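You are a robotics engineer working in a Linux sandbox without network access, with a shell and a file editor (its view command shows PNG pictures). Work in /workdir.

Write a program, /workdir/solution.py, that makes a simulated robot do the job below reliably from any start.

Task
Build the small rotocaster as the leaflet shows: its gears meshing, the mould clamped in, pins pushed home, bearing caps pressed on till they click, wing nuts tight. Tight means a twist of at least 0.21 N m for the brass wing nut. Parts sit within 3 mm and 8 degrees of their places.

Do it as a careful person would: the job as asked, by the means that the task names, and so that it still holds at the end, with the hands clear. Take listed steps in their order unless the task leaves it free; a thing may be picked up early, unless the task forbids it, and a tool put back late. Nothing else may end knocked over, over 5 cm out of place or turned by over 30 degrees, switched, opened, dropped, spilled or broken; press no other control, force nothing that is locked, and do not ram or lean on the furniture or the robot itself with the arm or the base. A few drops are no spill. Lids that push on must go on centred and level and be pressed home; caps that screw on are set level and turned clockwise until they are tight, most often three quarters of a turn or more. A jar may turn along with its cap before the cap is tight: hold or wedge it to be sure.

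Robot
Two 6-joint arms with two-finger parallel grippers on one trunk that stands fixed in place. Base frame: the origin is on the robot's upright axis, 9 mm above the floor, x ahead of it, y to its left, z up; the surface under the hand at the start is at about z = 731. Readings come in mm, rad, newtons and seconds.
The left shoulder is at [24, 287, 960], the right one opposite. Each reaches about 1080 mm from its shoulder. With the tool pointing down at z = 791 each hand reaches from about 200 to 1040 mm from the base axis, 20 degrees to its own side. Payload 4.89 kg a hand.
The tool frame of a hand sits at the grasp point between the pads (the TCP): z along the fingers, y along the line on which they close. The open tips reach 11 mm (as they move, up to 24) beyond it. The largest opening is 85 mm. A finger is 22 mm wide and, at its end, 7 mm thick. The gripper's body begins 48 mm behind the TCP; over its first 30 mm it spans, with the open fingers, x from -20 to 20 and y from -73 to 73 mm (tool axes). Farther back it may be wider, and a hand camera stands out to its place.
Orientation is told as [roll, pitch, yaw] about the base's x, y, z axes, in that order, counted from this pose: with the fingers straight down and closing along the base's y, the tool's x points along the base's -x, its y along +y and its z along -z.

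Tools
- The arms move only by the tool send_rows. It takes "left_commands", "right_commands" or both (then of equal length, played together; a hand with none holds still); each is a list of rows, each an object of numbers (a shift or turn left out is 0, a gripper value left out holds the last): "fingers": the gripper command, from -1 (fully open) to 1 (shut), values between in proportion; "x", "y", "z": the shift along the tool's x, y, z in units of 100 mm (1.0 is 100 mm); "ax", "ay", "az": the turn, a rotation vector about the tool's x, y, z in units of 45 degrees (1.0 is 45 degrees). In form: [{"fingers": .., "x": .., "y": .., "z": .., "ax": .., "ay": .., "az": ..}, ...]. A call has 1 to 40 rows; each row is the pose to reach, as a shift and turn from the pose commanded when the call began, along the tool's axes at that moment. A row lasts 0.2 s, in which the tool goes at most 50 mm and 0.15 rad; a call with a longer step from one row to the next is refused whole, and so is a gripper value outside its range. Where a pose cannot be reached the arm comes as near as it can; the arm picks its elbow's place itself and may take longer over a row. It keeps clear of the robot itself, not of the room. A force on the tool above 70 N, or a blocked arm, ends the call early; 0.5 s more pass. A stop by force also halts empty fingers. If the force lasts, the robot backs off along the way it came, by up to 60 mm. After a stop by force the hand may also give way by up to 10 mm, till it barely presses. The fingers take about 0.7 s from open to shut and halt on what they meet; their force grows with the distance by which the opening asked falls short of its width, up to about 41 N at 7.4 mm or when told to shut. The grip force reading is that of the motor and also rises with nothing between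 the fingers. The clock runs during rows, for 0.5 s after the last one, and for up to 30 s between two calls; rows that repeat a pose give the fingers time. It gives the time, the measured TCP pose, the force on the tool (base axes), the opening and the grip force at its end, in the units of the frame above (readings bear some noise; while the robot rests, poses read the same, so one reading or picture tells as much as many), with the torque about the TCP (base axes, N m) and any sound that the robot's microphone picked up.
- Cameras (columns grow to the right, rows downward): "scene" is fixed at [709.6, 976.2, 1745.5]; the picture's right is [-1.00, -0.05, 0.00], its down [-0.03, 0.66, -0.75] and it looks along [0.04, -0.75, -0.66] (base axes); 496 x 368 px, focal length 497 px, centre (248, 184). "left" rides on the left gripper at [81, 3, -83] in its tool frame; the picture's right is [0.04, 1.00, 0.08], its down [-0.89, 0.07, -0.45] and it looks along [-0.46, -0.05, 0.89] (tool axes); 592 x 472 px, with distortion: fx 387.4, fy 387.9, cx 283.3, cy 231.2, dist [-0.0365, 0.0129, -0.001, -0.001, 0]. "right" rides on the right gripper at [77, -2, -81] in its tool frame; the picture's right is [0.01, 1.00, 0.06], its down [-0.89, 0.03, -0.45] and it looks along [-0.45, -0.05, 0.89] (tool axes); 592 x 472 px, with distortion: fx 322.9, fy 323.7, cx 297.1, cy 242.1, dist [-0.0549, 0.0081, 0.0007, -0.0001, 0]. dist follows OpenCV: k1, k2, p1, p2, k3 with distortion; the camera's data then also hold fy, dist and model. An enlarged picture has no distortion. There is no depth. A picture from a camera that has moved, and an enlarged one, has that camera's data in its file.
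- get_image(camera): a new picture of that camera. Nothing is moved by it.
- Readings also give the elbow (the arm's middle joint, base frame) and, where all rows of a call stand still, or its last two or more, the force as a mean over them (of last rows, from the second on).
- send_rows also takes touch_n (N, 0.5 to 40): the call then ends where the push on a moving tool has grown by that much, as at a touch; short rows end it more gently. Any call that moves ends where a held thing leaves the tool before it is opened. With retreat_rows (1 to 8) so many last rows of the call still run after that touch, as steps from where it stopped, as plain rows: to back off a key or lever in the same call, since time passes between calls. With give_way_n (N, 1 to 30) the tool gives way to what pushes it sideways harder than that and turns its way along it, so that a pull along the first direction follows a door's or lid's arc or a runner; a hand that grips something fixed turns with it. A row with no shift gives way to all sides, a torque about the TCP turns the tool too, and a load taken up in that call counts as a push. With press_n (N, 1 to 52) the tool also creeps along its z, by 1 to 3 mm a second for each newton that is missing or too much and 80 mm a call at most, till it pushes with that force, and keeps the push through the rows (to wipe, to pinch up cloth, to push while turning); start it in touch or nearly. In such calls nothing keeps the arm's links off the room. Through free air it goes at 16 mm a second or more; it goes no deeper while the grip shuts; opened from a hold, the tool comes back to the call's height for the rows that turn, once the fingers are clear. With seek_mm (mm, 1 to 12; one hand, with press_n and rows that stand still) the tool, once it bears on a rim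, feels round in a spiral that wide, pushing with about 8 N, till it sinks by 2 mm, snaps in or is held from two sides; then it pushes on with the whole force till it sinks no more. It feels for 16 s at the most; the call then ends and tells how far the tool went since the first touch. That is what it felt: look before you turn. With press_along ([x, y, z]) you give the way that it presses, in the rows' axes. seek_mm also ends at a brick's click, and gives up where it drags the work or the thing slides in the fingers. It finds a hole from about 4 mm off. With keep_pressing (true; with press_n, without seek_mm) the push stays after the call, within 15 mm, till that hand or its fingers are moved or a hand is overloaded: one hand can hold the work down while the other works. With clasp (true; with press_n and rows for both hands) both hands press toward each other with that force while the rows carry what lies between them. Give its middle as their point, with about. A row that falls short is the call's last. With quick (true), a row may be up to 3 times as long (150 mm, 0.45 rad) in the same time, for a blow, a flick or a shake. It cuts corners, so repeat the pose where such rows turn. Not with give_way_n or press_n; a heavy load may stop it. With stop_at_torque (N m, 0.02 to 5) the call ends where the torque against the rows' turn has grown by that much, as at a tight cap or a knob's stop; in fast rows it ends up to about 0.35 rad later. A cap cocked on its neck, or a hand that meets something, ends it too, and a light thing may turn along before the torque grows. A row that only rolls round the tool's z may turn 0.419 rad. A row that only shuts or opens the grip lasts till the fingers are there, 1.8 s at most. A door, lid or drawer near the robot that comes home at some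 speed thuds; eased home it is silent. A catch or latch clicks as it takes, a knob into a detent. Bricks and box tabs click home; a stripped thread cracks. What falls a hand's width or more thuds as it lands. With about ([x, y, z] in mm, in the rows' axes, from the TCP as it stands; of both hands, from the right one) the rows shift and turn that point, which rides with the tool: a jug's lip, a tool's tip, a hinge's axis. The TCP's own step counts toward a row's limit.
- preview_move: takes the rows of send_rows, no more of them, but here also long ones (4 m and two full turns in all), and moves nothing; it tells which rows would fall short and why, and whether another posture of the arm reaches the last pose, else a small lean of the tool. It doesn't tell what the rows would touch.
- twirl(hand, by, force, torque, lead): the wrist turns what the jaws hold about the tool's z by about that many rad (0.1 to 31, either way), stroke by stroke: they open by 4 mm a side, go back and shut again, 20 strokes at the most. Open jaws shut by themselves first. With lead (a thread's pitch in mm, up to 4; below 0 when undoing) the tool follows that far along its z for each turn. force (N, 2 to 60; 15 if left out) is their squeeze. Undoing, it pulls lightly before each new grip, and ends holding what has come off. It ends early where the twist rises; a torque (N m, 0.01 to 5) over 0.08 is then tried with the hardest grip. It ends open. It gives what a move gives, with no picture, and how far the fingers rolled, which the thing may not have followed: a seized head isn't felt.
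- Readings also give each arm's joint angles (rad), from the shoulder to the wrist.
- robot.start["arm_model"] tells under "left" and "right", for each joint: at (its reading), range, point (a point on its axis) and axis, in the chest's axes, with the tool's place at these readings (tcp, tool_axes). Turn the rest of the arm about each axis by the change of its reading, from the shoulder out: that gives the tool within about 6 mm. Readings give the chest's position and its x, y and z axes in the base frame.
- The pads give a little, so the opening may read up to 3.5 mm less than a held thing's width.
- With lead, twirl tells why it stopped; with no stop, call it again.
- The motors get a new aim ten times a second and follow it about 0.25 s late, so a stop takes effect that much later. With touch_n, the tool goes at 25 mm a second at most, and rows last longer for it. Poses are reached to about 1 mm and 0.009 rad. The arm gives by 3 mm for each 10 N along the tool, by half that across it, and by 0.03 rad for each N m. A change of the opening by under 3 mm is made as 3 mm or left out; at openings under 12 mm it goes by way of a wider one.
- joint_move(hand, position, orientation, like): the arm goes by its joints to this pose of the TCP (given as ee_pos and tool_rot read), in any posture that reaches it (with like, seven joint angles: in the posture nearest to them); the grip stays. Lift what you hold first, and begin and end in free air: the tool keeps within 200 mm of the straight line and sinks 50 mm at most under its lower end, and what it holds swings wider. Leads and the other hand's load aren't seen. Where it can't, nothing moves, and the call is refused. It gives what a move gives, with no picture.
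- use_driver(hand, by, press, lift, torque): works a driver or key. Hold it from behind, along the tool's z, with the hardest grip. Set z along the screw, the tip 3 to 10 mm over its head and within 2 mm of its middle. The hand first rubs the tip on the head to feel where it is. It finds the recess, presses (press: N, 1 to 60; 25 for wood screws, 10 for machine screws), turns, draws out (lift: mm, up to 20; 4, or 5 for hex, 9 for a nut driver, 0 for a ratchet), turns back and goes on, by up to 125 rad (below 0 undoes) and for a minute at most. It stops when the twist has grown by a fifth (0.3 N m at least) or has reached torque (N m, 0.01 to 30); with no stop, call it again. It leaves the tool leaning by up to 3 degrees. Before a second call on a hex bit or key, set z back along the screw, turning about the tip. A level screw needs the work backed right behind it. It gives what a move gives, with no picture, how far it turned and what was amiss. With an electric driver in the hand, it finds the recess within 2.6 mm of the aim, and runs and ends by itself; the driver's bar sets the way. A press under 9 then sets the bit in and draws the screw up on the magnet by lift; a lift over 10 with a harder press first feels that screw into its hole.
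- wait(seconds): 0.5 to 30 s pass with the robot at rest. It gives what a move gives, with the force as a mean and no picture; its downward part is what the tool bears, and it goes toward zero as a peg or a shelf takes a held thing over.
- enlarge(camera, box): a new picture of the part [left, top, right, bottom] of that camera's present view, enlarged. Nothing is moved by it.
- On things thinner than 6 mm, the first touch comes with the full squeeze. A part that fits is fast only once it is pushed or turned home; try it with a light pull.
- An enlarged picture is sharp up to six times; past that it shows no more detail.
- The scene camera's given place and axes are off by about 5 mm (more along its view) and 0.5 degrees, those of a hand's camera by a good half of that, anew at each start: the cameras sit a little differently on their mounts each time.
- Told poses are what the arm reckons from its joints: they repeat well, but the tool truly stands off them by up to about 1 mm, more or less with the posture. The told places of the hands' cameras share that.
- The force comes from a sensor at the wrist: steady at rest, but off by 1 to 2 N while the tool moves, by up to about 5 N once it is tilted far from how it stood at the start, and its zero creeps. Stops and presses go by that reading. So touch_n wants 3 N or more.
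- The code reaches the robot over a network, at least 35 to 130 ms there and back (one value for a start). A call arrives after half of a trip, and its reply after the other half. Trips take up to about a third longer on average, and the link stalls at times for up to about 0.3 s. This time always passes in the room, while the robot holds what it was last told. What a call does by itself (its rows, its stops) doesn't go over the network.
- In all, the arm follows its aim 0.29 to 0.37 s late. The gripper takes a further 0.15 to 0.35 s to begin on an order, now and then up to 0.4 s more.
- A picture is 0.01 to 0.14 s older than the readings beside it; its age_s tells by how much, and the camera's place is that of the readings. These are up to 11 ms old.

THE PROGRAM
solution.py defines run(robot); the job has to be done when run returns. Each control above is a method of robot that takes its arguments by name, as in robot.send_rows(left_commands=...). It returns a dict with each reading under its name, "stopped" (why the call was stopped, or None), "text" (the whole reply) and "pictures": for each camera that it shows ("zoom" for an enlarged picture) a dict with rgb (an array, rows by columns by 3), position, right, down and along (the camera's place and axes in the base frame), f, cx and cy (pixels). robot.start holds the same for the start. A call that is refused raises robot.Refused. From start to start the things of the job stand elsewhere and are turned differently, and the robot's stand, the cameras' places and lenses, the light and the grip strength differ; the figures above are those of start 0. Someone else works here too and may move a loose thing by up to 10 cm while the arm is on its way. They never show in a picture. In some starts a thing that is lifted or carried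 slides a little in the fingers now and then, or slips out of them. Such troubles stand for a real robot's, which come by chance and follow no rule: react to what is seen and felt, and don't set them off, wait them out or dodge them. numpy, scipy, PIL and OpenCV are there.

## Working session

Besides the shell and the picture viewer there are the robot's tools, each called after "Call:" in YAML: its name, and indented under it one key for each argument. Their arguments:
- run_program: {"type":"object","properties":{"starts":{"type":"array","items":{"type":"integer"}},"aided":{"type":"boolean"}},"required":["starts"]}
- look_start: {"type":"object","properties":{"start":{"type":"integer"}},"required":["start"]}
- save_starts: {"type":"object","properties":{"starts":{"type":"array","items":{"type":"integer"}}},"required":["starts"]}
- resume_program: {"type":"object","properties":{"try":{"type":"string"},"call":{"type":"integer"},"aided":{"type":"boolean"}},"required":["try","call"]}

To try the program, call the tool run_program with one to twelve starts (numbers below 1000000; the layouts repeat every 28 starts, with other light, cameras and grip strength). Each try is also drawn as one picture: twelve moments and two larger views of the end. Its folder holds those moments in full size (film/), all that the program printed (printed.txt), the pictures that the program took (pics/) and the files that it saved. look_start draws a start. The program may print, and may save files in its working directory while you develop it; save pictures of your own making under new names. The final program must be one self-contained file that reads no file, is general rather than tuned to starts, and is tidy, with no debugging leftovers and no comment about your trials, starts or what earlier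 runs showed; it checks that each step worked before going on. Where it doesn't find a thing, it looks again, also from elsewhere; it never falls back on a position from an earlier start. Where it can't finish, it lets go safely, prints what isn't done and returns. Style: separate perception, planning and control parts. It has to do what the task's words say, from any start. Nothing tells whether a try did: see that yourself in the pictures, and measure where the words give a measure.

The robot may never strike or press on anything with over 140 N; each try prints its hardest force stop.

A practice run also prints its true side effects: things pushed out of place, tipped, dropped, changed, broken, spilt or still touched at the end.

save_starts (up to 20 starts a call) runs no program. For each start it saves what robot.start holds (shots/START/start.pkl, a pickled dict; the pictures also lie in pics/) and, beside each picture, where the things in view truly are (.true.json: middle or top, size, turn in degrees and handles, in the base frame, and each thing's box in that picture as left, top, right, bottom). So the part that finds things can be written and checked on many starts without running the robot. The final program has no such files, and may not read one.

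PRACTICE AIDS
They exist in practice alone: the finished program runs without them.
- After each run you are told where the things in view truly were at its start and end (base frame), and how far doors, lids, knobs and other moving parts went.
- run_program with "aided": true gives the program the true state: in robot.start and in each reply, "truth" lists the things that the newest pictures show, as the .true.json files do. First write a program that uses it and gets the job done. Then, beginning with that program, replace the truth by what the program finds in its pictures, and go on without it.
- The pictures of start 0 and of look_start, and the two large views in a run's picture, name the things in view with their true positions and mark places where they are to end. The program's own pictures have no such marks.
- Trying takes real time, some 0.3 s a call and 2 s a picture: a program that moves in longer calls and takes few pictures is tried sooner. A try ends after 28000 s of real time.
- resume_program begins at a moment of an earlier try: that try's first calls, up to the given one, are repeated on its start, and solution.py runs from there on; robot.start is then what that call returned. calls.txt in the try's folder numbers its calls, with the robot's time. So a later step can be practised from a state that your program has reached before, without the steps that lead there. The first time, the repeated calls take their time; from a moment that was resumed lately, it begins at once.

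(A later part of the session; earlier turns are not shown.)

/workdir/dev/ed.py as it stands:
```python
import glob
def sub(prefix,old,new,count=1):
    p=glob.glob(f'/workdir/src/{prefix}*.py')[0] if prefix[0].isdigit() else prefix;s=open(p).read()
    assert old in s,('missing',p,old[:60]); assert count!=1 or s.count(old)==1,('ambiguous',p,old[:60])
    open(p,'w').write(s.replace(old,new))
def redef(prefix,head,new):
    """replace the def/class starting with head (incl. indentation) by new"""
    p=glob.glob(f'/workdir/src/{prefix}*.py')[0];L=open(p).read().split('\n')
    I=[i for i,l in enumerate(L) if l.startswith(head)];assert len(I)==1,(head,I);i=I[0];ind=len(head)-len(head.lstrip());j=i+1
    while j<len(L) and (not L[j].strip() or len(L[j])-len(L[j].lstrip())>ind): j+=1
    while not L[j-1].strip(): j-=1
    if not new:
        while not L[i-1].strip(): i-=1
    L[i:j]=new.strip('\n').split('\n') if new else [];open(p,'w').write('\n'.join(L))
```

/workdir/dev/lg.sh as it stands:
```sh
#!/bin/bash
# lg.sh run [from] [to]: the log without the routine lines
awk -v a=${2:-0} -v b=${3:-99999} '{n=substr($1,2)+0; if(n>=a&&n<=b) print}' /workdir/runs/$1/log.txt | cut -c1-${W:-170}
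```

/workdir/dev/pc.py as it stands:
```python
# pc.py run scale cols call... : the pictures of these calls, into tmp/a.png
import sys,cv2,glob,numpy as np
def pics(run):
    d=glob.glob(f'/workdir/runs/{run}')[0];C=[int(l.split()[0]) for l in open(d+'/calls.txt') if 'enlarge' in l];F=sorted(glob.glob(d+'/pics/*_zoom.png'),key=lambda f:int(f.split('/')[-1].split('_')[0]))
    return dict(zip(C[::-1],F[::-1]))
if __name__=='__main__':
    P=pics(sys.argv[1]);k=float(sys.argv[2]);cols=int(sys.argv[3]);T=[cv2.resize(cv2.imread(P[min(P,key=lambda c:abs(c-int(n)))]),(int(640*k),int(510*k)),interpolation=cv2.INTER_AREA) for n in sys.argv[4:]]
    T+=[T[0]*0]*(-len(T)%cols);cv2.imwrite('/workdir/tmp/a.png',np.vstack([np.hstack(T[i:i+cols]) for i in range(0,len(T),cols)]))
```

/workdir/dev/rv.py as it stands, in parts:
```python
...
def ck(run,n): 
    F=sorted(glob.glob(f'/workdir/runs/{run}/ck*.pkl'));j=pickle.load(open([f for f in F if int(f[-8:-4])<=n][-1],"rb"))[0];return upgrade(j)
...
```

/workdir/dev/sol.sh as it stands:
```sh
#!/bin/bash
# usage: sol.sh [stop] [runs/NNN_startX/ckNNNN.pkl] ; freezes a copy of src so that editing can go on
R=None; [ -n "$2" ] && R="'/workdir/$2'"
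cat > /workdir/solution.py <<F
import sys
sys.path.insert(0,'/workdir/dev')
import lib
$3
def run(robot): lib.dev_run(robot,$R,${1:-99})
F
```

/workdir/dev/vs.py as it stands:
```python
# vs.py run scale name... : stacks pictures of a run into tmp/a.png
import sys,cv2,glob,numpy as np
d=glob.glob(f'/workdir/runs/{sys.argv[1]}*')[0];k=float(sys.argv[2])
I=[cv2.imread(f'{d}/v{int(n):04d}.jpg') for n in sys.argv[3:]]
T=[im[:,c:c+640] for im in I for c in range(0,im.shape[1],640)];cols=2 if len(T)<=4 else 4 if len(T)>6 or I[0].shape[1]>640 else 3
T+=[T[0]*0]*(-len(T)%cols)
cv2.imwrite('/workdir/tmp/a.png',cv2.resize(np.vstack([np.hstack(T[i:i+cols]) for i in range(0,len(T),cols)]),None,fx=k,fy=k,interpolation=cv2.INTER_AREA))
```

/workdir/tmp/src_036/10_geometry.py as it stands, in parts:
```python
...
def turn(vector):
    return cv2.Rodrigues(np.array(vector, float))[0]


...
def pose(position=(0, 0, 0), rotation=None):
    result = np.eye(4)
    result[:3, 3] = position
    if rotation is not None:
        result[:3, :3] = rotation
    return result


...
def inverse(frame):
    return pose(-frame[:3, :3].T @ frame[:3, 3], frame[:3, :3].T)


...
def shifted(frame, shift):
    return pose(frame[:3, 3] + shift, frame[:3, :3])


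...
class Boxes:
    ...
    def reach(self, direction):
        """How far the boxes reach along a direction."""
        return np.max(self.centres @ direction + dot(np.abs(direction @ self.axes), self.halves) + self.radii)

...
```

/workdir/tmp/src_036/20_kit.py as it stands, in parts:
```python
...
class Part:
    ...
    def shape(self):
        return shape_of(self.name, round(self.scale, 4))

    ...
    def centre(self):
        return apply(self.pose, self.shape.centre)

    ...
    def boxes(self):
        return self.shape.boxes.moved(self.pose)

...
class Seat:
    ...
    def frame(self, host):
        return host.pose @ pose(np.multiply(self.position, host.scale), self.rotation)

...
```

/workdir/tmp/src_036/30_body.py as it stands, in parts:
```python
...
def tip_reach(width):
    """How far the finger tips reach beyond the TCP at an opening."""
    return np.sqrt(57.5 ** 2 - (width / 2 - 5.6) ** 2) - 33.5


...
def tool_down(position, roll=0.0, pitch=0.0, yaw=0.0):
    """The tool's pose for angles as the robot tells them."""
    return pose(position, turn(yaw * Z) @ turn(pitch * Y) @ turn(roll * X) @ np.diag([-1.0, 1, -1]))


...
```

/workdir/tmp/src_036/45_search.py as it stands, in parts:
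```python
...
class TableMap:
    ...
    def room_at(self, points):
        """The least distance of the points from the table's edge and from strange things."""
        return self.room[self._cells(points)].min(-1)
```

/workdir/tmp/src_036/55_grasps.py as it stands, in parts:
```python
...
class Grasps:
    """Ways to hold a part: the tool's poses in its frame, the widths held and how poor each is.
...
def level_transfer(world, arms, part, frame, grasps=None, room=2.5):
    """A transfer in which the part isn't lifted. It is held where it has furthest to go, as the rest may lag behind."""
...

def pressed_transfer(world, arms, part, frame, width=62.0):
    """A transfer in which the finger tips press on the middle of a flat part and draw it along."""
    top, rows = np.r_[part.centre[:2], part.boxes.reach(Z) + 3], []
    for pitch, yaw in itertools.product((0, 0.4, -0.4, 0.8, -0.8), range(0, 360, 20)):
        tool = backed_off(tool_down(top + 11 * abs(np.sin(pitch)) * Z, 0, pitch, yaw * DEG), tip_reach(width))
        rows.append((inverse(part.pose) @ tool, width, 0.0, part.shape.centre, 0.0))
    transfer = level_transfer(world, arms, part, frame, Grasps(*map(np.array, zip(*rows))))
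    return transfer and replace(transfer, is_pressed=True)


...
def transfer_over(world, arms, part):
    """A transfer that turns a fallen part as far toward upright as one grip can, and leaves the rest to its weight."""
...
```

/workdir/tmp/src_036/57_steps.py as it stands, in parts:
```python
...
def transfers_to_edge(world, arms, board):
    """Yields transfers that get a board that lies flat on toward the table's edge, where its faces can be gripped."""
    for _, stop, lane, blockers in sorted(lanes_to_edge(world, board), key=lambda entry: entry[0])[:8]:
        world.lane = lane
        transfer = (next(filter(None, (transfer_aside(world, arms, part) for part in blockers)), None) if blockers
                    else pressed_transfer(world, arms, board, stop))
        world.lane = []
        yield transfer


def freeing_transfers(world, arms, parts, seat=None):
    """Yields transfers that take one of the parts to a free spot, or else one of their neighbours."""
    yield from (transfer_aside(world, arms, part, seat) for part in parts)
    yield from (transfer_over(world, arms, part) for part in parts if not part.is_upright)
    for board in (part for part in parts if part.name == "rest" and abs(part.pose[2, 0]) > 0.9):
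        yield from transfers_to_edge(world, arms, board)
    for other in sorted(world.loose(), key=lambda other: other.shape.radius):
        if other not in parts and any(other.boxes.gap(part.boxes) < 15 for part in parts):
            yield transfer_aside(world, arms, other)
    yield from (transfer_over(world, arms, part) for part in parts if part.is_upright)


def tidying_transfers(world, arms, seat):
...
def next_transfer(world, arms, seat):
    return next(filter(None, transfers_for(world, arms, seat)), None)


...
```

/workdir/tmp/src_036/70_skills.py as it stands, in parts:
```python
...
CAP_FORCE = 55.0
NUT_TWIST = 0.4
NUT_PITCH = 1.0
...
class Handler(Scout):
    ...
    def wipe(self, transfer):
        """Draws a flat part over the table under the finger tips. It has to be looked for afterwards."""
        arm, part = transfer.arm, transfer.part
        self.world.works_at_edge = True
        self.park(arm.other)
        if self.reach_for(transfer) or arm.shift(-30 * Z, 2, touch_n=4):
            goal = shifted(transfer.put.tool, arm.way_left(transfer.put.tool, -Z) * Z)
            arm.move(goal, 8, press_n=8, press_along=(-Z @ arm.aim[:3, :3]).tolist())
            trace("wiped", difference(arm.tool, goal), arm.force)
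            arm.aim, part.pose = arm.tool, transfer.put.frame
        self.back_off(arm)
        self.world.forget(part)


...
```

Call:
run_program:
  starts: [114,115,116,117,118,119,120,121,122]

```text
start 114: the program ran to its end; ended at 2337 s after 1637 calls; force stops 0; side effects: none; picture: runs/036_start114/film.png
truly, at the start (base frame, mm): caster base middle [883.0, 76.0, 762.0], turned -80.0 degrees; caster upright middle [682.0, -454.0, 797.0], turned -111.0 degrees; locking pin middle [741.0, 130.0, 744.0], turned -73.0 degrees; loading rest middle [877.0, -316.0, 789.0], turned 14.0 degrees; caster upright middle [882.0, -155.0, 797.0], turned 162.0 degrees; locking pin middle [679.0, 197.0, 744.0], turned -90.0 degrees; loading rest middle [1029.0, -312.0, 789.0], turned 2.0 degrees; outer frame middle [859.0, 353.0, 752.0], turned 7.0 degrees; inner frame middle [722.0, -300.0, 770.0], turned 13.0 degrees; trial mould middle [760.0, -461.0, 758.0], turned -66.0 degrees; clamp bar middle [674.0, -99.0, 741.0], turned -5.0 degrees; caster crank middle [725.0, 483.0, 746.0], turned 69.0 degrees; long bearing cap middle [647.0, 291.0, 743.0], turned -20.0 degrees; long bearing cap middle [738.0, -43.0, 743.0], turned -120.0 degrees; short bearing cap middle [763.0, 33.0, 743.0], turned 103.0 degrees; short bearing cap middle [831.0, 512.0, 743.0], turned 162.0 degrees
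truly, at the end (base frame, mm): caster base middle [722.0, 52.0, 762.0], turned -85.0 degrees; caster upright middle [734.0, -89.0, 816.0], turned -85.0 degrees; locking pin middle [735.0, -105.0, 774.0], turned -168.0 degrees; loading rest middle [726.0, 3.0, 797.0], turned 95.0 degrees; caster upright middle [709.0, 193.0, 816.0], turned -85.0 degrees; locking pin middle [708.0, 208.0, 774.0], turned -2.0 degrees; loading rest middle [718.0, 101.0, 797.0], turned -85.0 degrees; outer frame middle [709.0, 60.0, 867.0], turned 95.0 degrees; inner frame middle [708.0, 51.0, 885.0], turned 95.0 degrees; trial mould middle [721.0, 55.0, 879.0], turned 95.0 degrees; clamp bar middle [721.0, 51.0, 907.0], turned -85.0 degrees; caster crank middle [735.0, 234.0, 859.0], turned -175.0 degrees; long bearing cap middle [709.0, 193.0, 876.0], turned -85.0 degrees; long bearing cap middle [734.0, -89.0, 876.0], turned -85.0 degrees; short bearing cap middle [651.0, 45.0, 882.0], turned 95.0 degrees; short bearing cap middle [791.0, 57.0, 882.0], turned 95.0 degrees
The rotocaster is built.
calls 1637 t 2337 real 3979 setbacks 1

start 115: the program ran to its end; ended at 1841 s after 1014 calls; force stops 0; side effects: none; picture: runs/036_start115/film.png
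truly, at the start (base frame, mm): caster base middle [893.0, -45.0, 775.0], turned -97.0 degrees; caster upright middle [843.0, -525.0, 810.0], turned -171.0 degrees; locking pin middle [673.0, 85.0, 758.0], turned -105.0 degrees; loading rest middle [893.0, -437.0, 802.0], turned 0.0 degrees; caster upright middle [1062.0, -408.0, 810.0], turned 126.0 degrees; locking pin middle [683.0, 2.0, 758.0], turned -104.0 degrees; loading rest middle [945.0, -319.0, 802.0], turned -3.0 degrees; outer frame middle [871.0, 263.0, 766.0], turned -5.0 degrees; inner frame middle [782.0, -334.0, 784.0], turned -11.0 degrees; trial mould middle [735.0, -480.0, 772.0], turned -179.0 degrees; clamp bar middle [691.0, -168.0, 755.0], turned -1.0 degrees; caster crank middle [935.0, 398.0, 760.0], turned 66.0 degrees; long bearing cap middle [739.0, -15.0, 757.0], turned 88.0 degrees; long bearing cap middle [723.0, -72.0, 757.0], turned -70.0 degrees; short bearing cap middle [951.0, 487.0, 757.0], turned -138.0 degrees; short bearing cap middle [758.0, 58.0, 757.0], turned -150.0 degrees
truly, at the end (base frame, mm): caster base middle [763.0, -96.0, 775.0], turned -91.0 degrees; caster upright middle [766.0, 43.0, 829.0], turned -92.0 degrees; locking pin middle [767.0, 58.0, 787.0], turned 171.0 degrees; loading rest middle [764.0, -48.0, 810.0], turned 89.0 degrees; caster upright middle [760.0, -236.0, 829.0], turned 88.0 degrees; locking pin middle [760.0, -250.0, 787.0], turned 172.0 degrees; loading rest middle [761.0, -145.0, 810.0], turned 89.0 degrees; outer frame middle [752.0, -87.0, 879.0], turned 88.0 degrees; inner frame middle [749.0, -96.0, 897.0], turned 88.0 degrees; trial mould middle [761.0, -93.0, 890.0], turned 88.0 degrees; clamp bar middle [761.0, -96.0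, 918.0], turned 88.0 degrees; caster crank middle [796.0, 80.0, 871.0], turned 178.0 degrees; long bearing cap middle [759.0, -236.0, 888.0], turned -92.0 degrees; long bearing cap middle [766.0, 43.0, 888.0], turned 88.0 degrees; short bearing cap middle [832.0, -99.0, 894.0], turned -91.0 degrees; short bearing cap middle [694.0, -95.0, 894.0], turned -91.0 degrees
The rotocaster is built.
calls 1014 t 1841 real 2552 setbacks 0

start 116: the program ran to its end; ended at 2083 s after 1169 calls; force stops 0; side effects: none; picture: runs/036_start116/film.png
truly, at the start (base frame, mm): caster base middle [881.0, -182.0, 765.0], turned -106.0 degrees; caster upright middle [676.0, -394.0, 800.0], turned 70.0 degrees; locking pin middle [643.0, 13.0, 747.0], turned -101.0 degrees; loading rest middle [775.0, -517.0, 791.0], turned 12.0 degrees; caster upright middle [639.0, -475.0, 800.0], turned 170.0 degrees; locking pin middle [696.0, -14.0, 747.0], turned 70.0 degrees; loading rest middle [901.0, -541.0, 791.0], turned 4.0 degrees; outer frame middle [831.0, 154.0, 755.0], turned -4.0 degrees; inner frame middle [645.0, -652.0, 773.0], turned 175.0 degrees; trial mould middle [1085.0, -447.0, 761.0], turned 32.0 degrees; clamp bar middle [635.0, -305.0, 744.0], turned -21.0 degrees; caster crank middle [781.0, 307.0, 749.0], turned 45.0 degrees; long bearing cap middle [699.0, -93.0, 746.0], turned 100.0 degrees; long bearing cap middle [688.0, -179.0, 746.0], turned 10.0 degrees; short bearing cap middle [654.0, 302.0, 746.0], turned 126.0 degrees; short bearing cap middle [923.0, -434.0, 746.0], turned 1.0 degrees
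truly, at the end (base frame, mm): caster base middle [786.0, -148.0, 765.0], turned -84.0 degrees; caster upright middle [801.0, -288.0, 819.0], turned 96.0 degrees; locking pin middle [770.0, 7.0, 777.0], turned 178.0 degrees; loading rest middle [781.0, -99.0, 800.0], turned 96.0 degrees; caster upright middle [771.0, -7.0, 819.0], turned -85.0 degrees; locking pin middle [803.0, -302.0, 777.0], turned 14.0 degrees; loading rest middle [791.0, -197.0, 800.0], turned 96.0 degrees; outer frame middle [773.0, -140.0, 870.0], turned 96.0 degrees; inner frame middle [772.0, -149.0, 888.0], turned 96.0 degrees; trial mould middle [784.0, -145.0, 881.0], turned 97.0 degrees; clamp bar middle [786.0, -149.0, 910.0], turned 96.0 degrees; caster crank middle [796.0, 34.0, 862.0], turned -174.0 degrees; long bearing cap middle [771.0, -7.0, 879.0], turned 96.0 degrees; long bearing cap middle [801.0, -288.0, 879.0], turned -84.0 degrees; short bearing cap middle [716.0, -156.0, 885.0], turned 96.0 degrees; short bearing cap middle [856.0, -141.0, 885.0], turned 96.0 degrees
The rotocaster is built.
calls 1169 t 2083 real 2879 setbacks 2

start 117: the program ran to its end; ended at 1688 s after 1065 calls; force stops 0; side effects: none; picture: runs/036_start117/film.png
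truly, at the start (base frame, mm): caster base middle [873.0, -34.0, 774.0], turned -92.0 degrees; caster upright middle [926.0, -463.0, 808.0], turned 12.0 degrees; locking pin middle [641.0, 154.0, 757.0], turned -86.0 degrees; loading rest middle [848.0, -373.0, 800.0], turned -9.0 degrees; caster upright middle [951.0, -257.0, 808.0], turned -165.0 degrees; locking pin middle [644.0, -5.0, 757.0], turned -82.0 degrees; loading rest middle [898.0, -307.0, 800.0], turned 14.0 degrees; outer frame middle [844.0, 240.0, 765.0], turned 7.0 degrees; inner frame middle [700.0, -340.0, 782.0], turned 164.0 degrees; trial mould middle [758.0, -543.0, 770.0], turned -67.0 degrees; clamp bar middle [741.0, 23.0, 754.0], turned -12.0 degrees; caster crank middle [832.0, 408.0, 759.0], turned 71.0 degrees; long bearing cap middle [659.0, -111.0, 756.0], turned 167.0 degrees; long bearing cap middle [690.0, 376.0, 756.0], turned 122.0 degrees; short bearing cap middle [834.0, -252.0, 756.0], turned -116.0 degrees; short bearing cap middle [999.0, 1.0, 756.0], turned -100.0 degrees
truly, at the end (base frame, mm): caster base middle [788.0, -51.0, 774.0], turned -89.0 degrees; caster upright middle [791.0, -188.0, 827.0], turned 92.0 degrees; locking pin middle [783.0, 100.0, 786.0], turned 10.0 degrees; loading rest middle [789.0, -98.0, 809.0], turned -88.0 degrees; caster upright middle [784.0, 86.0, 827.0], turned -89.0 degrees; locking pin middle [791.0, -202.0, 786.0], turned 9.0 degrees; loading rest middle [787.0, -3.0, 809.0], turned 91.0 degrees; outer frame middle [777.0, -43.0, 876.0], turned 91.0 degrees; inner frame middle [775.0, -53.0, 894.0], turned 91.0 degrees; trial mould middle [787.0, -49.0, 888.0], turned 91.0 degrees; clamp bar middle [787.0, -53.0, 915.0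], turned -89.0 degrees; caster crank middle [812.0, 123.0, 869.0], turned -178.0 degrees; long bearing cap middle [791.0, -189.0, 885.0], turned -89.0 degrees; long bearing cap middle [784.0, 86.0, 885.0], turned 92.0 degrees; short bearing cap middle [856.0, -51.0, 891.0], turned -88.0 degrees; short bearing cap middle [720.0, -54.0, 891.0], turned -89.0 degrees
The rotocaster is built.
calls 1065 t 1688 real 2443 setbacks 1

start 118: the program ran to its end; ended at 1991 s after 1107 calls; force stops 0; side effects: none; picture: runs/036_start118/film.png
truly, at the start (base frame, mm): caster base middle [871.0, 27.0, 764.0], turned -92.0 degrees; caster upright middle [1003.0, -195.0, 801.0], turned -97.0 degrees; locking pin middle [714.0, 478.0, 745.0], turned 83.0 degrees; loading rest middle [860.0, -310.0, 792.0], turned 4.0 degrees; caster upright middle [890.0, -200.0, 801.0], turned 12.0 degrees; locking pin middle [695.0, 161.0, 745.0], turned 95.0 degrees; loading rest middle [1021.0, -357.0, 792.0], turned 18.0 degrees; outer frame middle [742.0, 319.0, 753.0], turned 2.0 degrees; inner frame middle [705.0, -276.0, 773.0], turned -75.0 degrees; trial mould middle [750.0, -425.0, 759.0], turned 122.0 degrees; clamp bar middle [640.0, -118.0, 742.0], turned 51.0 degrees; caster crank middle [914.0, 486.0, 747.0], turned 61.0 degrees; long bearing cap middle [621.0, 40.0, 744.0], turned 38.0 degrees; long bearing cap middle [629.0, 167.0, 744.0], turned -7.0 degrees; short bearing cap middle [694.0, -39.0, 744.0], turned 21.0 degrees; short bearing cap middle [611.0, 451.0, 744.0], turned -81.0 degrees
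truly, at the end (base frame, mm): caster base middle [703.0, 26.0, 764.0], turned -79.0 degrees; caster upright middle [731.0, -121.0, 822.0], turned -79.0 degrees; locking pin middle [672.0, 189.0, 777.0], turned -177.0 degrees; loading rest middle [713.0, -25.0, 801.0], turned 101.0 degrees; caster upright middle [675.0, 174.0, 822.0], turned 101.0 degrees; locking pin middle [733.0, -136.0, 777.0], turned 18.0 degrees; loading rest middle [693.0, 78.0, 801.0], turned 101.0 degrees; outer frame middle [689.0, 34.0, 875.0], turned 101.0 degrees; inner frame middle [690.0, 24.0, 894.0], turned 100.0 degrees; trial mould middle [703.0, 30.0, 887.0], turned 100.0 degrees; clamp bar middle [704.0, 26.0, 917.0], turned 99.0 degrees; caster crank middle [698.0, 220.0, 867.0], turned -169.0 degrees; long bearing cap middle [675.0, 174.0, 885.0], turned -79.0 degrees; long bearing cap middle [731.0, -121.0, 885.0], turned -80.0 degrees; short bearing cap middle [630.0, 13.0, 891.0], turned -79.0 degrees; short bearing cap middle [776.0, 40.0, 891.0], turned -79.0 degrees
The rotocaster is built.
calls 1107 t 1990 real 2606 setbacks 2

start 119: the program ran to its end; ended at 1696 s after 939 calls; force stops 0; side effects: none; picture: runs/036_start119/film.png
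truly, at the start (base frame, mm): caster base middle [896.0, -66.0, 764.0], turned 94.0 degrees; caster upright middle [626.0, -239.0, 800.0], turned -114.0 degrees; locking pin middle [748.0, 63.0, 746.0], turned -101.0 degrees; loading rest middle [973.0, -387.0, 791.0], turned 21.0 degrees; caster upright middle [961.0, -270.0, 800.0], turned 124.0 degrees; locking pin middle [757.0, -196.0, 746.0], turned -100.0 degrees; loading rest middle [851.0, -372.0, 791.0], turned 13.0 degrees; outer frame middle [840.0, 240.0, 754.0], turned 10.0 degrees; inner frame middle [703.0, -357.0, 772.0], turned 11.0 degrees; trial mould middle [647.0, -578.0, 760.0], turned 102.0 degrees; clamp bar middle [665.0, -145.0, 743.0], turned -44.0 degrees; caster crank middle [839.0, 377.0, 748.0], turned 67.0 degrees; long bearing cap middle [658.0, 275.0, 745.0], turned -4.0 degrees; long bearing cap middle [648.0, 18.0, 745.0], turned -10.0 degrees; short bearing cap middle [709.0, -30.0, 745.0], turned -101.0 degrees; short bearing cap middle [711.0, -227.0, 745.0], turned 73.0 degrees
truly, at the end (base frame, mm): caster base middle [755.0, -53.0, 764.0], turned 77.0 degrees; caster upright middle [787.0, 89.0, 820.0], turned -103.0 degrees; locking pin middle [791.0, 102.0, 776.0], turned 165.0 degrees; loading rest middle [743.0, -102.0, 800.0], turned 77.0 degrees; caster upright middle [722.0, -194.0, 820.0], turned 77.0 degrees; locking pin middle [719.0, -208.0, 776.0], turned -6.0 degrees; loading rest middle [766.0, -4.0, 800.0], turned 77.0 degrees; outer frame middle [744.0, -41.0, 871.0], turned 77.0 degrees; inner frame middle [740.0, -50.0, 890.0], turned 77.0 degrees; trial mould middle [754.0, -49.0, 883.0], turned 77.0 degrees; clamp bar middle [753.0, -53.0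, 912.0], turned 77.0 degrees; caster crank middle [824.0, 120.0, 863.0], turned 167.0 degrees; long bearing cap middle [787.0, 89.0, 881.0], turned -103.0 degrees; long bearing cap middle [722.0, -194.0, 881.0], turned -102.0 degrees; short bearing cap middle [684.0, -37.0, 886.0], turned -103.0 degrees; short bearing cap middle [824.0, -69.0, 886.0], turned 77.0 degrees
The rotocaster is built.
calls 939 t 1696 real 1794 setbacks 3

start 120: the program ran to its end; ended at 907 s after 522 calls; force stops 0; side effects: none; picture: runs/036_start120/film.png
truly, at the start (base frame, mm): caster base middle [882.0, -81.0, 774.0], turned -93.0 degrees; caster upright middle [885.0, -306.0, 810.0], turned 30.0 degrees; locking pin middle [659.0, 85.0, 756.0], turned -64.0 degrees; loading rest middle [799.0, -391.0, 801.0], turned -13.0 degrees; caster upright middle [1081.0, -391.0, 810.0], turned -145.0 degrees; locking pin middle [734.0, -8.0, 756.0], turned -8.0 degrees; loading rest middle [866.0, -432.0, 801.0], turned -15.0 degrees; outer frame middle [825.0, 227.0, 764.0], turned -4.0 degrees; inner frame middle [680.0, -350.0, 782.0], turned 116.0 degrees; trial mould middle [652.0, -542.0, 770.0], turned 142.0 degrees; clamp bar middle [651.0, -191.0, 753.0], turned 0.0 degrees; caster crank middle [992.0, 395.0, 758.0], turned 15.0 degrees; long bearing cap middle [705.0, 61.0, 755.0], turned 10.0 degrees; long bearing cap middle [647.0, -28.0, 755.0], turned 158.0 degrees; short bearing cap middle [699.0, -138.0, 755.0], turned -8.0 degrees; brass wing nut middle [807.0, 464.0, 754.0], turned -106.0 degrees
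truly, at the end (base frame, mm): caster base middle [727.0, -74.0, 774.0], turned -93.0 degrees; caster upright middle [736.0, 70.0, 829.0], turned 87.0 degrees; locking pin middle [718.0, -233.0, 786.0], turned -10.0 degrees; loading rest middle [724.0, -124.0, 810.0], turned -93.0 degrees; caster upright middle [719.0, -219.0, 829.0], turned -93.0 degrees; locking pin middle [737.0, 85.0, 786.0], turned -175.0 degrees; loading rest middle [730.0, -24.0, 810.0], turned -93.0 degrees; outer frame middle [716.0, -64.0, 881.0], turned 87.0 degrees; inner frame middle [784.0, -626.0, 782.0], turned 90.0 degrees; trial mould middle [652.0, -542.0, 770.0], turned 142.0 degrees; clamp bar middle [734.0, -501.0, 753.0], turned -120.0 degrees; caster crank middle [992.0, 395.0, 758.0], turned 15.0 degrees; long bearing cap middle [736.0, 70.0, 891.0], turned -93.0 degrees; long bearing cap middle [752.0, -257.0, 756.0], turned -89.0 degrees; short bearing cap middle [960.0, -376.0, 755.0], turned 30.0 degrees; short bearing cap middle [912.0, -450.0, 755.0], turned -12.0 degrees
Stopped: there is no way to get the long cap to its seat.
Not done: fit the long cap, fit the inner frame, fit the short cap, fit the short cap, fit the mould, fit the clamp bar, fit the wing nut, fit the wing nut, tighten a wing nut, tighten a wing nut, fit the crank, check the machine.
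calls 522 t 907 real 992 setbacks 12

start 121: the program ran to its end; ended at 1961 s after 1196 calls; force stops 0; side effects: none; picture: runs/036_start121/film.png
truly, at the start (base frame, mm): caster base middle [913.0, 190.0, 767.0], turned -91.0 degrees; caster upright middle [764.0, -18.0, 803.0], turned 98.0 degrees; locking pin middle [663.0, -9.0, 749.0], turned -80.0 degrees; loading rest middle [835.0, -172.0, 795.0], turned -17.0 degrees; caster upright middle [1003.0, -140.0, 803.0], turned 162.0 degrees; locking pin middle [1004.0, -46.0, 749.0], turned -123.0 degrees; loading rest middle [890.0, -237.0, 795.0], turned -4.0 degrees; outer frame middle [782.0, 471.0, 757.0], turned 1.0 degrees; inner frame middle [694.0, -180.0, 776.0], turned 138.0 degrees; trial mould middle [782.0, -403.0, 763.0], turned 179.0 degrees; clamp bar middle [661.0, 115.0, 746.0], turned -13.0 degrees; caster crank middle [788.0, 620.0, 751.0], turned 98.0 degrees; long bearing cap middle [739.0, 227.0, 748.0], turned 16.0 degrees; long bearing cap middle [683.0, 305.0, 748.0], turned 5.0 degrees; short bearing cap middle [778.0, 305.0, 748.0], turned 108.0 degrees; short bearing cap middle [711.0, 654.0, 748.0], turned 138.0 degrees
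truly, at the end (base frame, mm): caster base middle [724.0, 150.0, 767.0], turned -90.0 degrees; caster upright middle [723.0, 294.0, 823.0], turned 90.0 degrees; locking pin middle [723.0, 309.0, 780.0], turned 170.0 degrees; loading rest middle [724.0, 200.0, 803.0], turned -90.0 degrees; caster upright middle [725.0, 5.0, 823.0], turned -90.0 degrees; locking pin middle [725.0, -9.0, 780.0], turned 172.0 degrees; loading rest middle [724.0, 99.0, 803.0], turned -90.0 degrees; outer frame middle [712.0, 160.0, 875.0], turned 90.0 degrees; inner frame middle [710.0, 150.0, 893.0], turned 90.0 degrees; trial mould middle [722.0, 154.0, 887.0], turned 90.0 degrees; clamp bar middle [722.0, 149.0, 916.0], turned -91.0 degrees; caster crank middle [752.0, 334.0, 867.0], turned -180.0 degrees; long bearing cap middle [725.0, 5.0, 884.0], turned -90.0 degrees; long bearing cap middle [723.0, 295.0, 884.0], turned 90.0 degrees; short bearing cap middle [652.0, 150.0, 890.0], turned 90.0 degrees; short bearing cap middle [795.0, 151.0, 890.0], turned 91.0 degrees
The rotocaster is built.
calls 1196 t 1961 real 2746 setbacks 3

start 122: the program ran to its end; ended at 1785 s after 1052 calls; force stops 0; side effects: none; picture: runs/036_start122/film.png
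truly, at the start (base frame, mm): caster base middle [894.0, 28.0, 757.0], turned -83.0 degrees; caster upright middle [971.0, -258.0, 791.0], turned 179.0 degrees; locking pin middle [708.0, -153.0, 740.0], turned 145.0 degrees; loading rest middle [863.0, -385.0, 783.0], turned 10.0 degrees; caster upright middle [675.0, -436.0, 791.0], turned 127.0 degrees; locking pin middle [646.0, 28.0, 740.0], turned -89.0 degrees; loading rest middle [904.0, -311.0, 783.0], turned 37.0 degrees; outer frame middle [746.0, 286.0, 747.0], turned 11.0 degrees; inner frame middle [750.0, -312.0, 765.0], turned -3.0 degrees; trial mould middle [899.0, -568.0, 753.0], turned 23.0 degrees; clamp bar middle [641.0, -112.0, 737.0], turned 14.0 degrees; caster crank middle [679.0, 465.0, 742.0], turned 58.0 degrees; long bearing cap middle [704.0, 77.0, 739.0], turned 78.0 degrees; long bearing cap middle [733.0, -31.0, 739.0], turned 23.0 degrees; short bearing cap middle [609.0, 56.0, 739.0], turned -125.0 degrees; short bearing cap middle [626.0, 397.0, 739.0], turned -97.0 degrees
truly, at the end (base frame, mm): caster base middle [708.0, 2.0, 757.0], turned -85.0 degrees; caster upright middle [720.0, -137.0, 811.0], turned -85.0 degrees; locking pin middle [721.0, -151.0, 769.0], turned -168.0 degrees; loading rest middle [712.0, -46.0, 792.0], turned 95.0 degrees; caster upright middle [695.0, 140.0, 811.0], turned -85.0 degrees; locking pin middle [695.0, 155.0, 769.0], turned -168.0 degrees; loading rest middle [704.0, 50.0, 792.0], turned 95.0 degrees; outer frame middle [696.0, 11.0, 860.0], turned 95.0 degrees; inner frame middle [694.0, 1.0, 878.0], turned 95.0 degrees; trial mould middle [706.0, 6.0, 872.0], turned 95.0 degrees; clamp bar middle [707.0, 2.0, 900.0], turned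 94.0 degrees; caster crank middle [721.0, 181.0, 853.0], turned -175.0 degrees; long bearing cap middle [720.0, -136.0, 869.0], turned 95.0 degrees; long bearing cap middle [695.0, 141.0, 869.0], turned 95.0 degrees; short bearing cap middle [777.0, 8.0, 875.0], turned -85.0 degrees; short bearing cap middle [639.0, -4.0, 875.0], turned -85.0 degrees
The rotocaster is built.
calls 1052 t 1785 real 2665 setbacks 0
```

```bash
cd /workdir; grep -E "SETBACK|gone|dropped|SHORT|touched |not touching" runs/036_*/log.txt | sed 's/runs.036_start//; s/.log.txt//' | cut -c1-110 | uniq -f1; W=170 dev/lg.sh 036_start120 440 504 | grep -v review
```

```text
114:[136] SETBACK the base has shifted
114:[1389] touched [-2.16 -1.76 10.6 ]
114:[1586] touched [-3.1  -1.33 10.29]
115:[159] gone pin 0.0 0.71
115:[829] touched [-3.41  1.75  9.63]
115:[970] touched [2.38 3.82 9.4 ]
116:[324] SETBACK the rest has slipped out of the fingers
116:[324] dropped rest [ 790.54 -196.31  228.19]
116:[346] SETBACK the rest has slipped out of the fingers
116:[346] dropped rest [ 795.42 -212.16  103.09]
116:[968] touched [-1.42  4.12  9.8 ]
116:[1114] touched [-2.13  4.82  9.28]
117:[663] SETBACK the wing nut isn't home
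117:[779] touched [-2.54  1.26  9.96]
117:[986] touched [-2.84  1.37  9.98]
118:[137] SETBACK the base has shifted
118:[582] SETBACK the mould has slipped out of the fingers
118:[582] dropped mould [ 749.42 -424.47   53.8 ]
118:[890] touched [-1.86 -0.3  10.06]
118:[1037] touched [-1.76 -0.05  9.83]
119:[201] SETBACK the pin has slipped out of the fingers
119:[201] dropped pin [804.94 170.18  68.48]
119:[536] SETBACK the mould has slid too far in the fingers
119:[822] touched [-0.35  0.98 10.18]
119:[876] touched [-0.46  1.28 10.  ]
120:[98] SETBACK the long cap has slipped out of the fingers
120:[98] dropped long cap [ 735.28 -124.3   218.93]
120:[421] SETBACK the long cap has slipped out of the fingers
120:[421] dropped long cap [ 877.55 -270.33  172.91]
120:[464] SETBACK the long cap doesn't click
120:[492] SETBACK the long cap has slipped out of the fingers
120:[492] dropped long cap [ 793.93 -290.28   51.93]
120:[507] SETBACK there is no way to get the long cap to its seat
121:[183] SETBACK the fingers didn't close properly on the pin
121:[566] SETBACK the mould has slid too far in the fingers
121:[700] SETBACK the wing nut has slid too far in the fingers
121:[897] touched [-1.    0.77 10.35]
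121:[1144] touched [-1.11 -0.25  9.75]
122:[145] gone short cap 0.0 0.53
122:[785] touched [-1.31  1.74 10.68]
122:[995] touched [-0.81  0.58 10.34]
[442] grip long cap right 0.01 1.49 1.47 0.54
[443] drawn [-0.14 -0.05  0.79] False
[447] measure 71 l91 b86 u69 p83 o82
[447] line up [ 0.18  0.59 14.23] [ 0.54  0.36 -0.02]
[451] measure 74 l95 b88 u77 p72 o87
[451] line up [ 0.08  0.03 -0.41] [-0.11  0.19  0.06]
[452] in [ 0.58 -0.01  0.35]
[459] pushed [  4.7   0.5 -55. ] False
[463] drawn [ 2.  -0.3  7.2] False
[464] SETBACK the long cap doesn't click
[464] == built 8 t 806 real 899
[471] machine 0.82 744 [-0.38  0.51 -0.01  0.   -0.   -0.  ]
[478] machine 0.77 1728 [ 0.1  -0.14  0.01 -0.   -0.    0.  ]
[478] spot long cap 0.94 1.46 [ 806.26 -281.77  754.2 ]
[484] stray long cap 0.93 1.39 [ 805.96 -282.07    8.52] [ 0. -0. -1.] True
[487] confirm long cap 0.92
[490] grip long cap right 0.01 1.67 1.8 19.6
[491] drawn [-0.14  0.27  0.74] False
[492] stopped in row 20 (right hand): the held thing left the tool; the commanded pose is now th 
[492] SETBACK the long cap has slipped out of the fingers
[492] == built 8 t 873 real 949
[492] dropped long cap [ 793.93 -290.28   51.93]
[495] machine 0.9 744 [-0.48 -0.28  0.01 -0.   -0.    0.  ]
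[501] machine 0.86 1669 [ 0.53 -0.49  0.01  0.   -0.   -0.  ]
[501] spot long cap 0.66 0.82 [ 752.65 -255.45  754.15]
```

```bash
cd /workdir && W=170 dev/lg.sh 036_start120 502 508 | grep -v review; grep twists runs/036_start114/log.txt | cut -c1-110 | awk 'NR%2==1'; python3 dev/vs.py 036_start120 0.6 507
```

```text
[507] stray long cap 0.9 1.04 [ 752.84 -256.01    9.3 ] [ 1.   -0.01 -0.02] True
[507] SETBACK there is no way to get the long cap to its seat
[507] == built 8 t 898 real 975
[701] twists [0.04 0.04 0.03 0.03 0.02]
[739] twists [0.07 0.08 0.08 0.09 0.09 0.09 0.1  0.12 0.11 0.12 0.1  0.12 0.11 0.1  0.11 0.12 0.13 0.13]
[754] twists [0.   0.04 0.04 0.04 0.04]
[792] twists [0.06 0.11 0.1  0.12 0.13 0.12 0.12 0.12 0.13 0.15 0.15 0.14 0.14 0.14 0.16 0.15 0.13 0.17]
[820] twists [0.04 0.08 0.03 0.05 0.05 0.07 0.07 0.06 0.09 0.09 0.09 0.1  0.1  0.09 0.08 0.08 0.08 0.07]
[848] twists [ 0.01  0.02  0.    0.01 -0.01]
[873] twists [0.04 0.08 0.09 0.1  0.11 0.11 0.08 0.1  0.12 0.12 0.11 0.12 0.13 0.13 0.09 0.11 0.09 0.11]
[901] twists [ 0.01  0.02  0.01 -0.01  0.01]
[914] twists [0.05 0.04 0.05 0.04 0.01 0.01]
[952] twists [0.14 0.11 0.1  0.13 0.12 0.14 0.13 0.13 0.13 0.14 0.17 0.15 0.12 0.14 0.16 0.14 0.15 0.14]
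[980] twists [ 0.    0.01 -0.01  0.02  0.  ]
[1018] twists [0.15 0.13 0.15 0.15 0.11 0.14 0.14 0.16 0.16 0.14 0.14 0.15 0.14 0.17 0.16 0.14 0.15 0.16]
[1046] twists [ 0.01  0.02 -0.01  0.01  0.01]
[1084] twists [0.11 0.12 0.12 0.14 0.13 0.13 0.13 0.15 0.12 0.19 0.13 0.15 0.15 0.12 0.14 0.18 0.15 0.15]
[1112] twists [0.02 0.04 0.   0.01 0.03]
[1137] twists [0.07 0.07 0.04 0.05 0.03 0.04 0.09 0.08 0.08 0.09 0.09 0.08 0.1  0.07 0.07 0.08 0.09 0.08]
[1165] twists [-0.02  0.    0.03 -0.02  0.  ]
[1203] twists [0.1  0.09 0.1  0.11 0.1  0.09 0.08 0.1  0.1  0.12 0.12 0.14 0.14 0.1  0.13 0.11 0.1  0.12]
[1231] twists [0.07 0.07 0.08 0.07 0.05 0.05 0.08 0.06 0.09 0.08 0.11 0.09 0.11 0.09 0.11 0.11 0.1  0.13]
[1259] twists [0.   0.01 0.01 0.02 0.03]
[1297] twists [0.1  0.11 0.11 0.12 0.1  0.09 0.11 0.12 0.11 0.09 0.12 0.13 0.13 0.12 0.12 0.11 0.12 0.14]
[1346] twists [0.06 0.06 0.06 0.07 0.07 0.08 0.08 0.07 0.07 0.09 0.09 0.11 0.1  0.08 0.12 0.12 0.12 0.12]
[1387] twists [0.19 0.23 0.24 0.26 0.27 0.28 0.3  0.32 0.3  0.32 0.33 0.37 0.36 0.37 0.35 0.38 0.39 0.41]
[1446] twists [0.12 0.12 0.11 0.15 0.14 0.13 0.12 0.12 0.12 0.12 0.12 0.12 0.13 0.13 0.16 0.13 0.14 0.12]
[1487] twists [0.2  0.16 0.16 0.14 0.16 0.15 0.17 0.17 0.15 0.2  0.17 0.16 0.16 0.17 0.2  0.18 0.17 0.18]
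[1525] twists [0.12 0.19 0.2  0.22 0.2  0.19 0.2  0.21 0.23 0.19 0.23 0.17 0.18 0.18 0.26 0.27 0.23 0.22]
[1566] twists [0.22 0.31 0.29 0.31 0.3  0.29 0.28 0.27 0.34 0.33 0.27 0.3  0.32 0.3  0.29 0.27 0.26 0.27]
```

View /workdir/tmp/a.png

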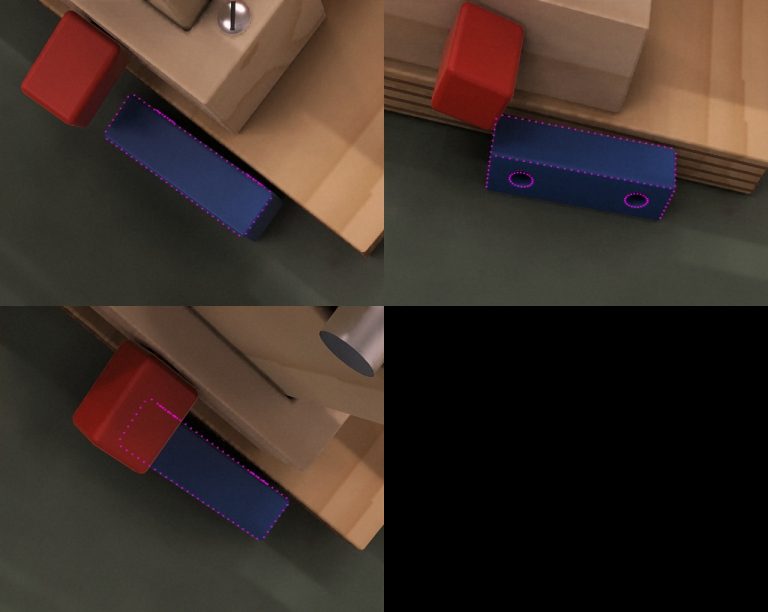

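```bash
cd /workdir && grep -E "wing nut|\] in " runs/036_start114/log.txt | grep -v review | tail -14 | cut -c1-120; grep -h "seated wing" runs/03[36]*/log.txt | sed 's/.*nut \[//; s/\].*//' | awk '{printf "%s ",$3} NR%4==0 {printf "| "}'; echo; awk '$1>=692 && $1<=1392 {d=$2-t; if (d>1.7) printf "%s:%.1f ",$1,d} {t=$2}' runs/036_start114/calls.txt
```

```text
[579] in [ 0.08  0.12 -0.08]
[588] confirm wing nut 0.76
[591] grip wing nut left -0.3 1.73 1.5 0.28
[602] in [0.06 0.   6.07]
[652] seated wing nut [-0.12 -0.18  0.91] [0.23 0.46 9.17]
[656] confirm wing nut 0.76
[659] grip wing nut right -0.3 1.78 1.5 0.48
[687] in [0.19 0.11 6.99]
[1312] seated wing nut [1.32 0.28 0.49] [ 0.08  0.75 66.95]
[1324] grip wing nut left -0.7 1.7 1.5 0.62
[1393] seated wing nut [ 0.38  0.15 -0.24] [-1.73 -1.48 84.23]
[1405] grip wing nut left -0.3 1.74 1.5 0.59
[1590] seated wing nut [ 0.78 -0.12 -0.01] [ 0.    0.71 59.53]
[1617] in [ 0.57 -0.93  0.19]
0.46 0.02 0.05 0.08 | 0.3 0.85 -0.21 0.09 | 0.37 -0.18 0.16 -0.13 | 1.31 0.83 0.03 0.66 | 0.23 0.88 -0.02 0.21 | 0.59 0.25 -0.28 0.28 | 0.67 0.56 -0.08 0.27 | 0.52 2.01 0.15 -0.06 | -0.05 0.91 0.49 -0.24 | -0.01 0.53 1.09 -0.05 | -0.02 0.52 0.46 0.03 | -0.32 1.03 2. 0.71 | -0.55 0.12 0.57 0.21 | -0.14 0.06 0.29 0.78 | 0.33 -0.02 1.09 0.07 | -0.5 0.57 1.33 1.44 | 0.04 0.14 
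694:2.3 695:1.9 742:2.3 743:1.9 795:2.3 796:1.9 842:2.3 843:1.7 895:2.3 896:1.9 974:2.3 975:1.7 1040:2.3 1041:1.8 1047:2.0 1105:1.7 1106:2.3 1107:1.9 1159:2.3 1160:1.9 1166:1.9 1206:2.3 1207:1.9 1213:2.5 1252:1.7 1253:2.3 1254:1.9 1260:2.3 1300:2.3 1301:2.1 1310:4.1 1313:8.3 1315:6.0 1316:3.7 1317:4.3 1318:2.1 1320:1.7 1322:3.9 1323:2.2 1325:1.7 1327:1.9 1328:1.7 1368:2.4 1369:1.8 1388:1.7 1391:8.4 
```

```bash
cd /workdir/dev && cat > /tmp/e1.py <<'E'
from ed import *
redef('55','def pressed_transfer','''def pressed_transfer(world, arms, part, frame, width):
    """A transfer in which the finger tips, so far apart, press on a part near its middle and draw it along."""
    middle, rows = np.r_[part.centre[:2], part.boxes.reach(Z) + 3], []
    size = part.shape.high - part.shape.low
    along = part.pose[:3, size.argmax()] * (1, 1, 0) * size.max()
    for share, pitch, yaw in itertools.product((0, 0.2, -0.2), (0, 0.4, -0.4, 0.8, -0.8), range(0, 360, 20)):
        tool = tool_down(middle + share * along, 0, pitch, yaw * DEG)
        tool = tool @ pose((11 * np.sign(tool[2, 0].round(3)), 0, -tip_reach(width)))
        rows.append((inverse(part.pose) @ tool, width, 5 * abs(share), part.shape.centre, 0.0))
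    transfer = level_transfer(world, arms, part, frame, Grasps(*map(np.array, zip(*rows))))
    return transfer and replace(transfer, pick=replace(transfer.pick, opening=width), is_pressed=True)


def raking_transfer(world, arms, part):
    """A transfer that draws a low part out from where the fingers can't get round it, or None."""
    obstacles, goals = world.obstacles([part], with_table=False), []
    for distance, angle in itertools.product((40, 80), range(0, 360, 20)):
        frames = [shifted(part.pose, step * turn(angle * DEG * Z)[0]) for step in np.linspace(0, distance, 9)]
        gaps = [part.at(frame).boxes.gap(obstacles, 30) for frame in frames]
        if min(gaps) > min(gaps[0], 0) - 1.5 and world.table.room_at(part.at(frames[-1]).corners) > 20:
            goals.append((frames[-1][0, 3] / 20 - gaps[-1], frames[-1]))
    goals = sorted(goals, key=lambda goal: goal[0])[:10] if part.boxes.reach(Z) < world.floor + 60 else []
    return next(filter(None, (pressed_transfer(world, arms, part, frame, 2) for _, frame in goals)), None)
''')
sub('57','pressed_transfer(world, arms, board, stop)','pressed_transfer(world, arms, board, stop, 75)')
sub('57','''    yield from (transfer_over(world, arms, part) for part in parts if part.is_upright)
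''','''    yield from (transfer_over(world, arms, part) for part in parts if part.is_upright)
    yield from (raking_transfer(world, arms, part) for part in parts)
''')
sub('70','''        self.world.works_at_edge = True
''','''        self.world.works_at_edge |= part.name == "rest"
''')
sub('70','"""Draws a flat part over the table under','"""Draws a part over the table under')
sub('70','NUT_TWIST = 0.4','NUT_TWIST = 0.48')
E
PYTHONPATH=. python3 /tmp/e1.py; cat > t3.py <<'E'
from rv import *
run,n=sys.argv[1],int(sys.argv[2])
j=ck(run,n);w=j.world
seat=[s for s in SEATS if s not in w.built][0]
for k in range(6):
    t0=time.time();t=next_transfer(w,j.arms,seat)
    if not t: print('none',time.time()-t0);break
    print(t.part.name,t.arm.hand,t.is_pressed,t.seat and t.seat.name,t.pick.tool[:3,3],t.pick.tool[:3,2],t.put.frame[:3,3],t.put.frame[2,:3],round(time.time()-t0))
    t.part.pose=t.put.frame
    if t.seat: break
E
export OMP_NUM_THREADS=1 OPENBLAS_NUM_THREADS=1; python3 t3.py 036_start120 507; cd ..; dev/sol.sh 9 runs/036_start120/ck0507.pkl "lib.MOST_SETBACKS_IN_A_ROW=4"
```

```text
none 1.2301106452941895
```

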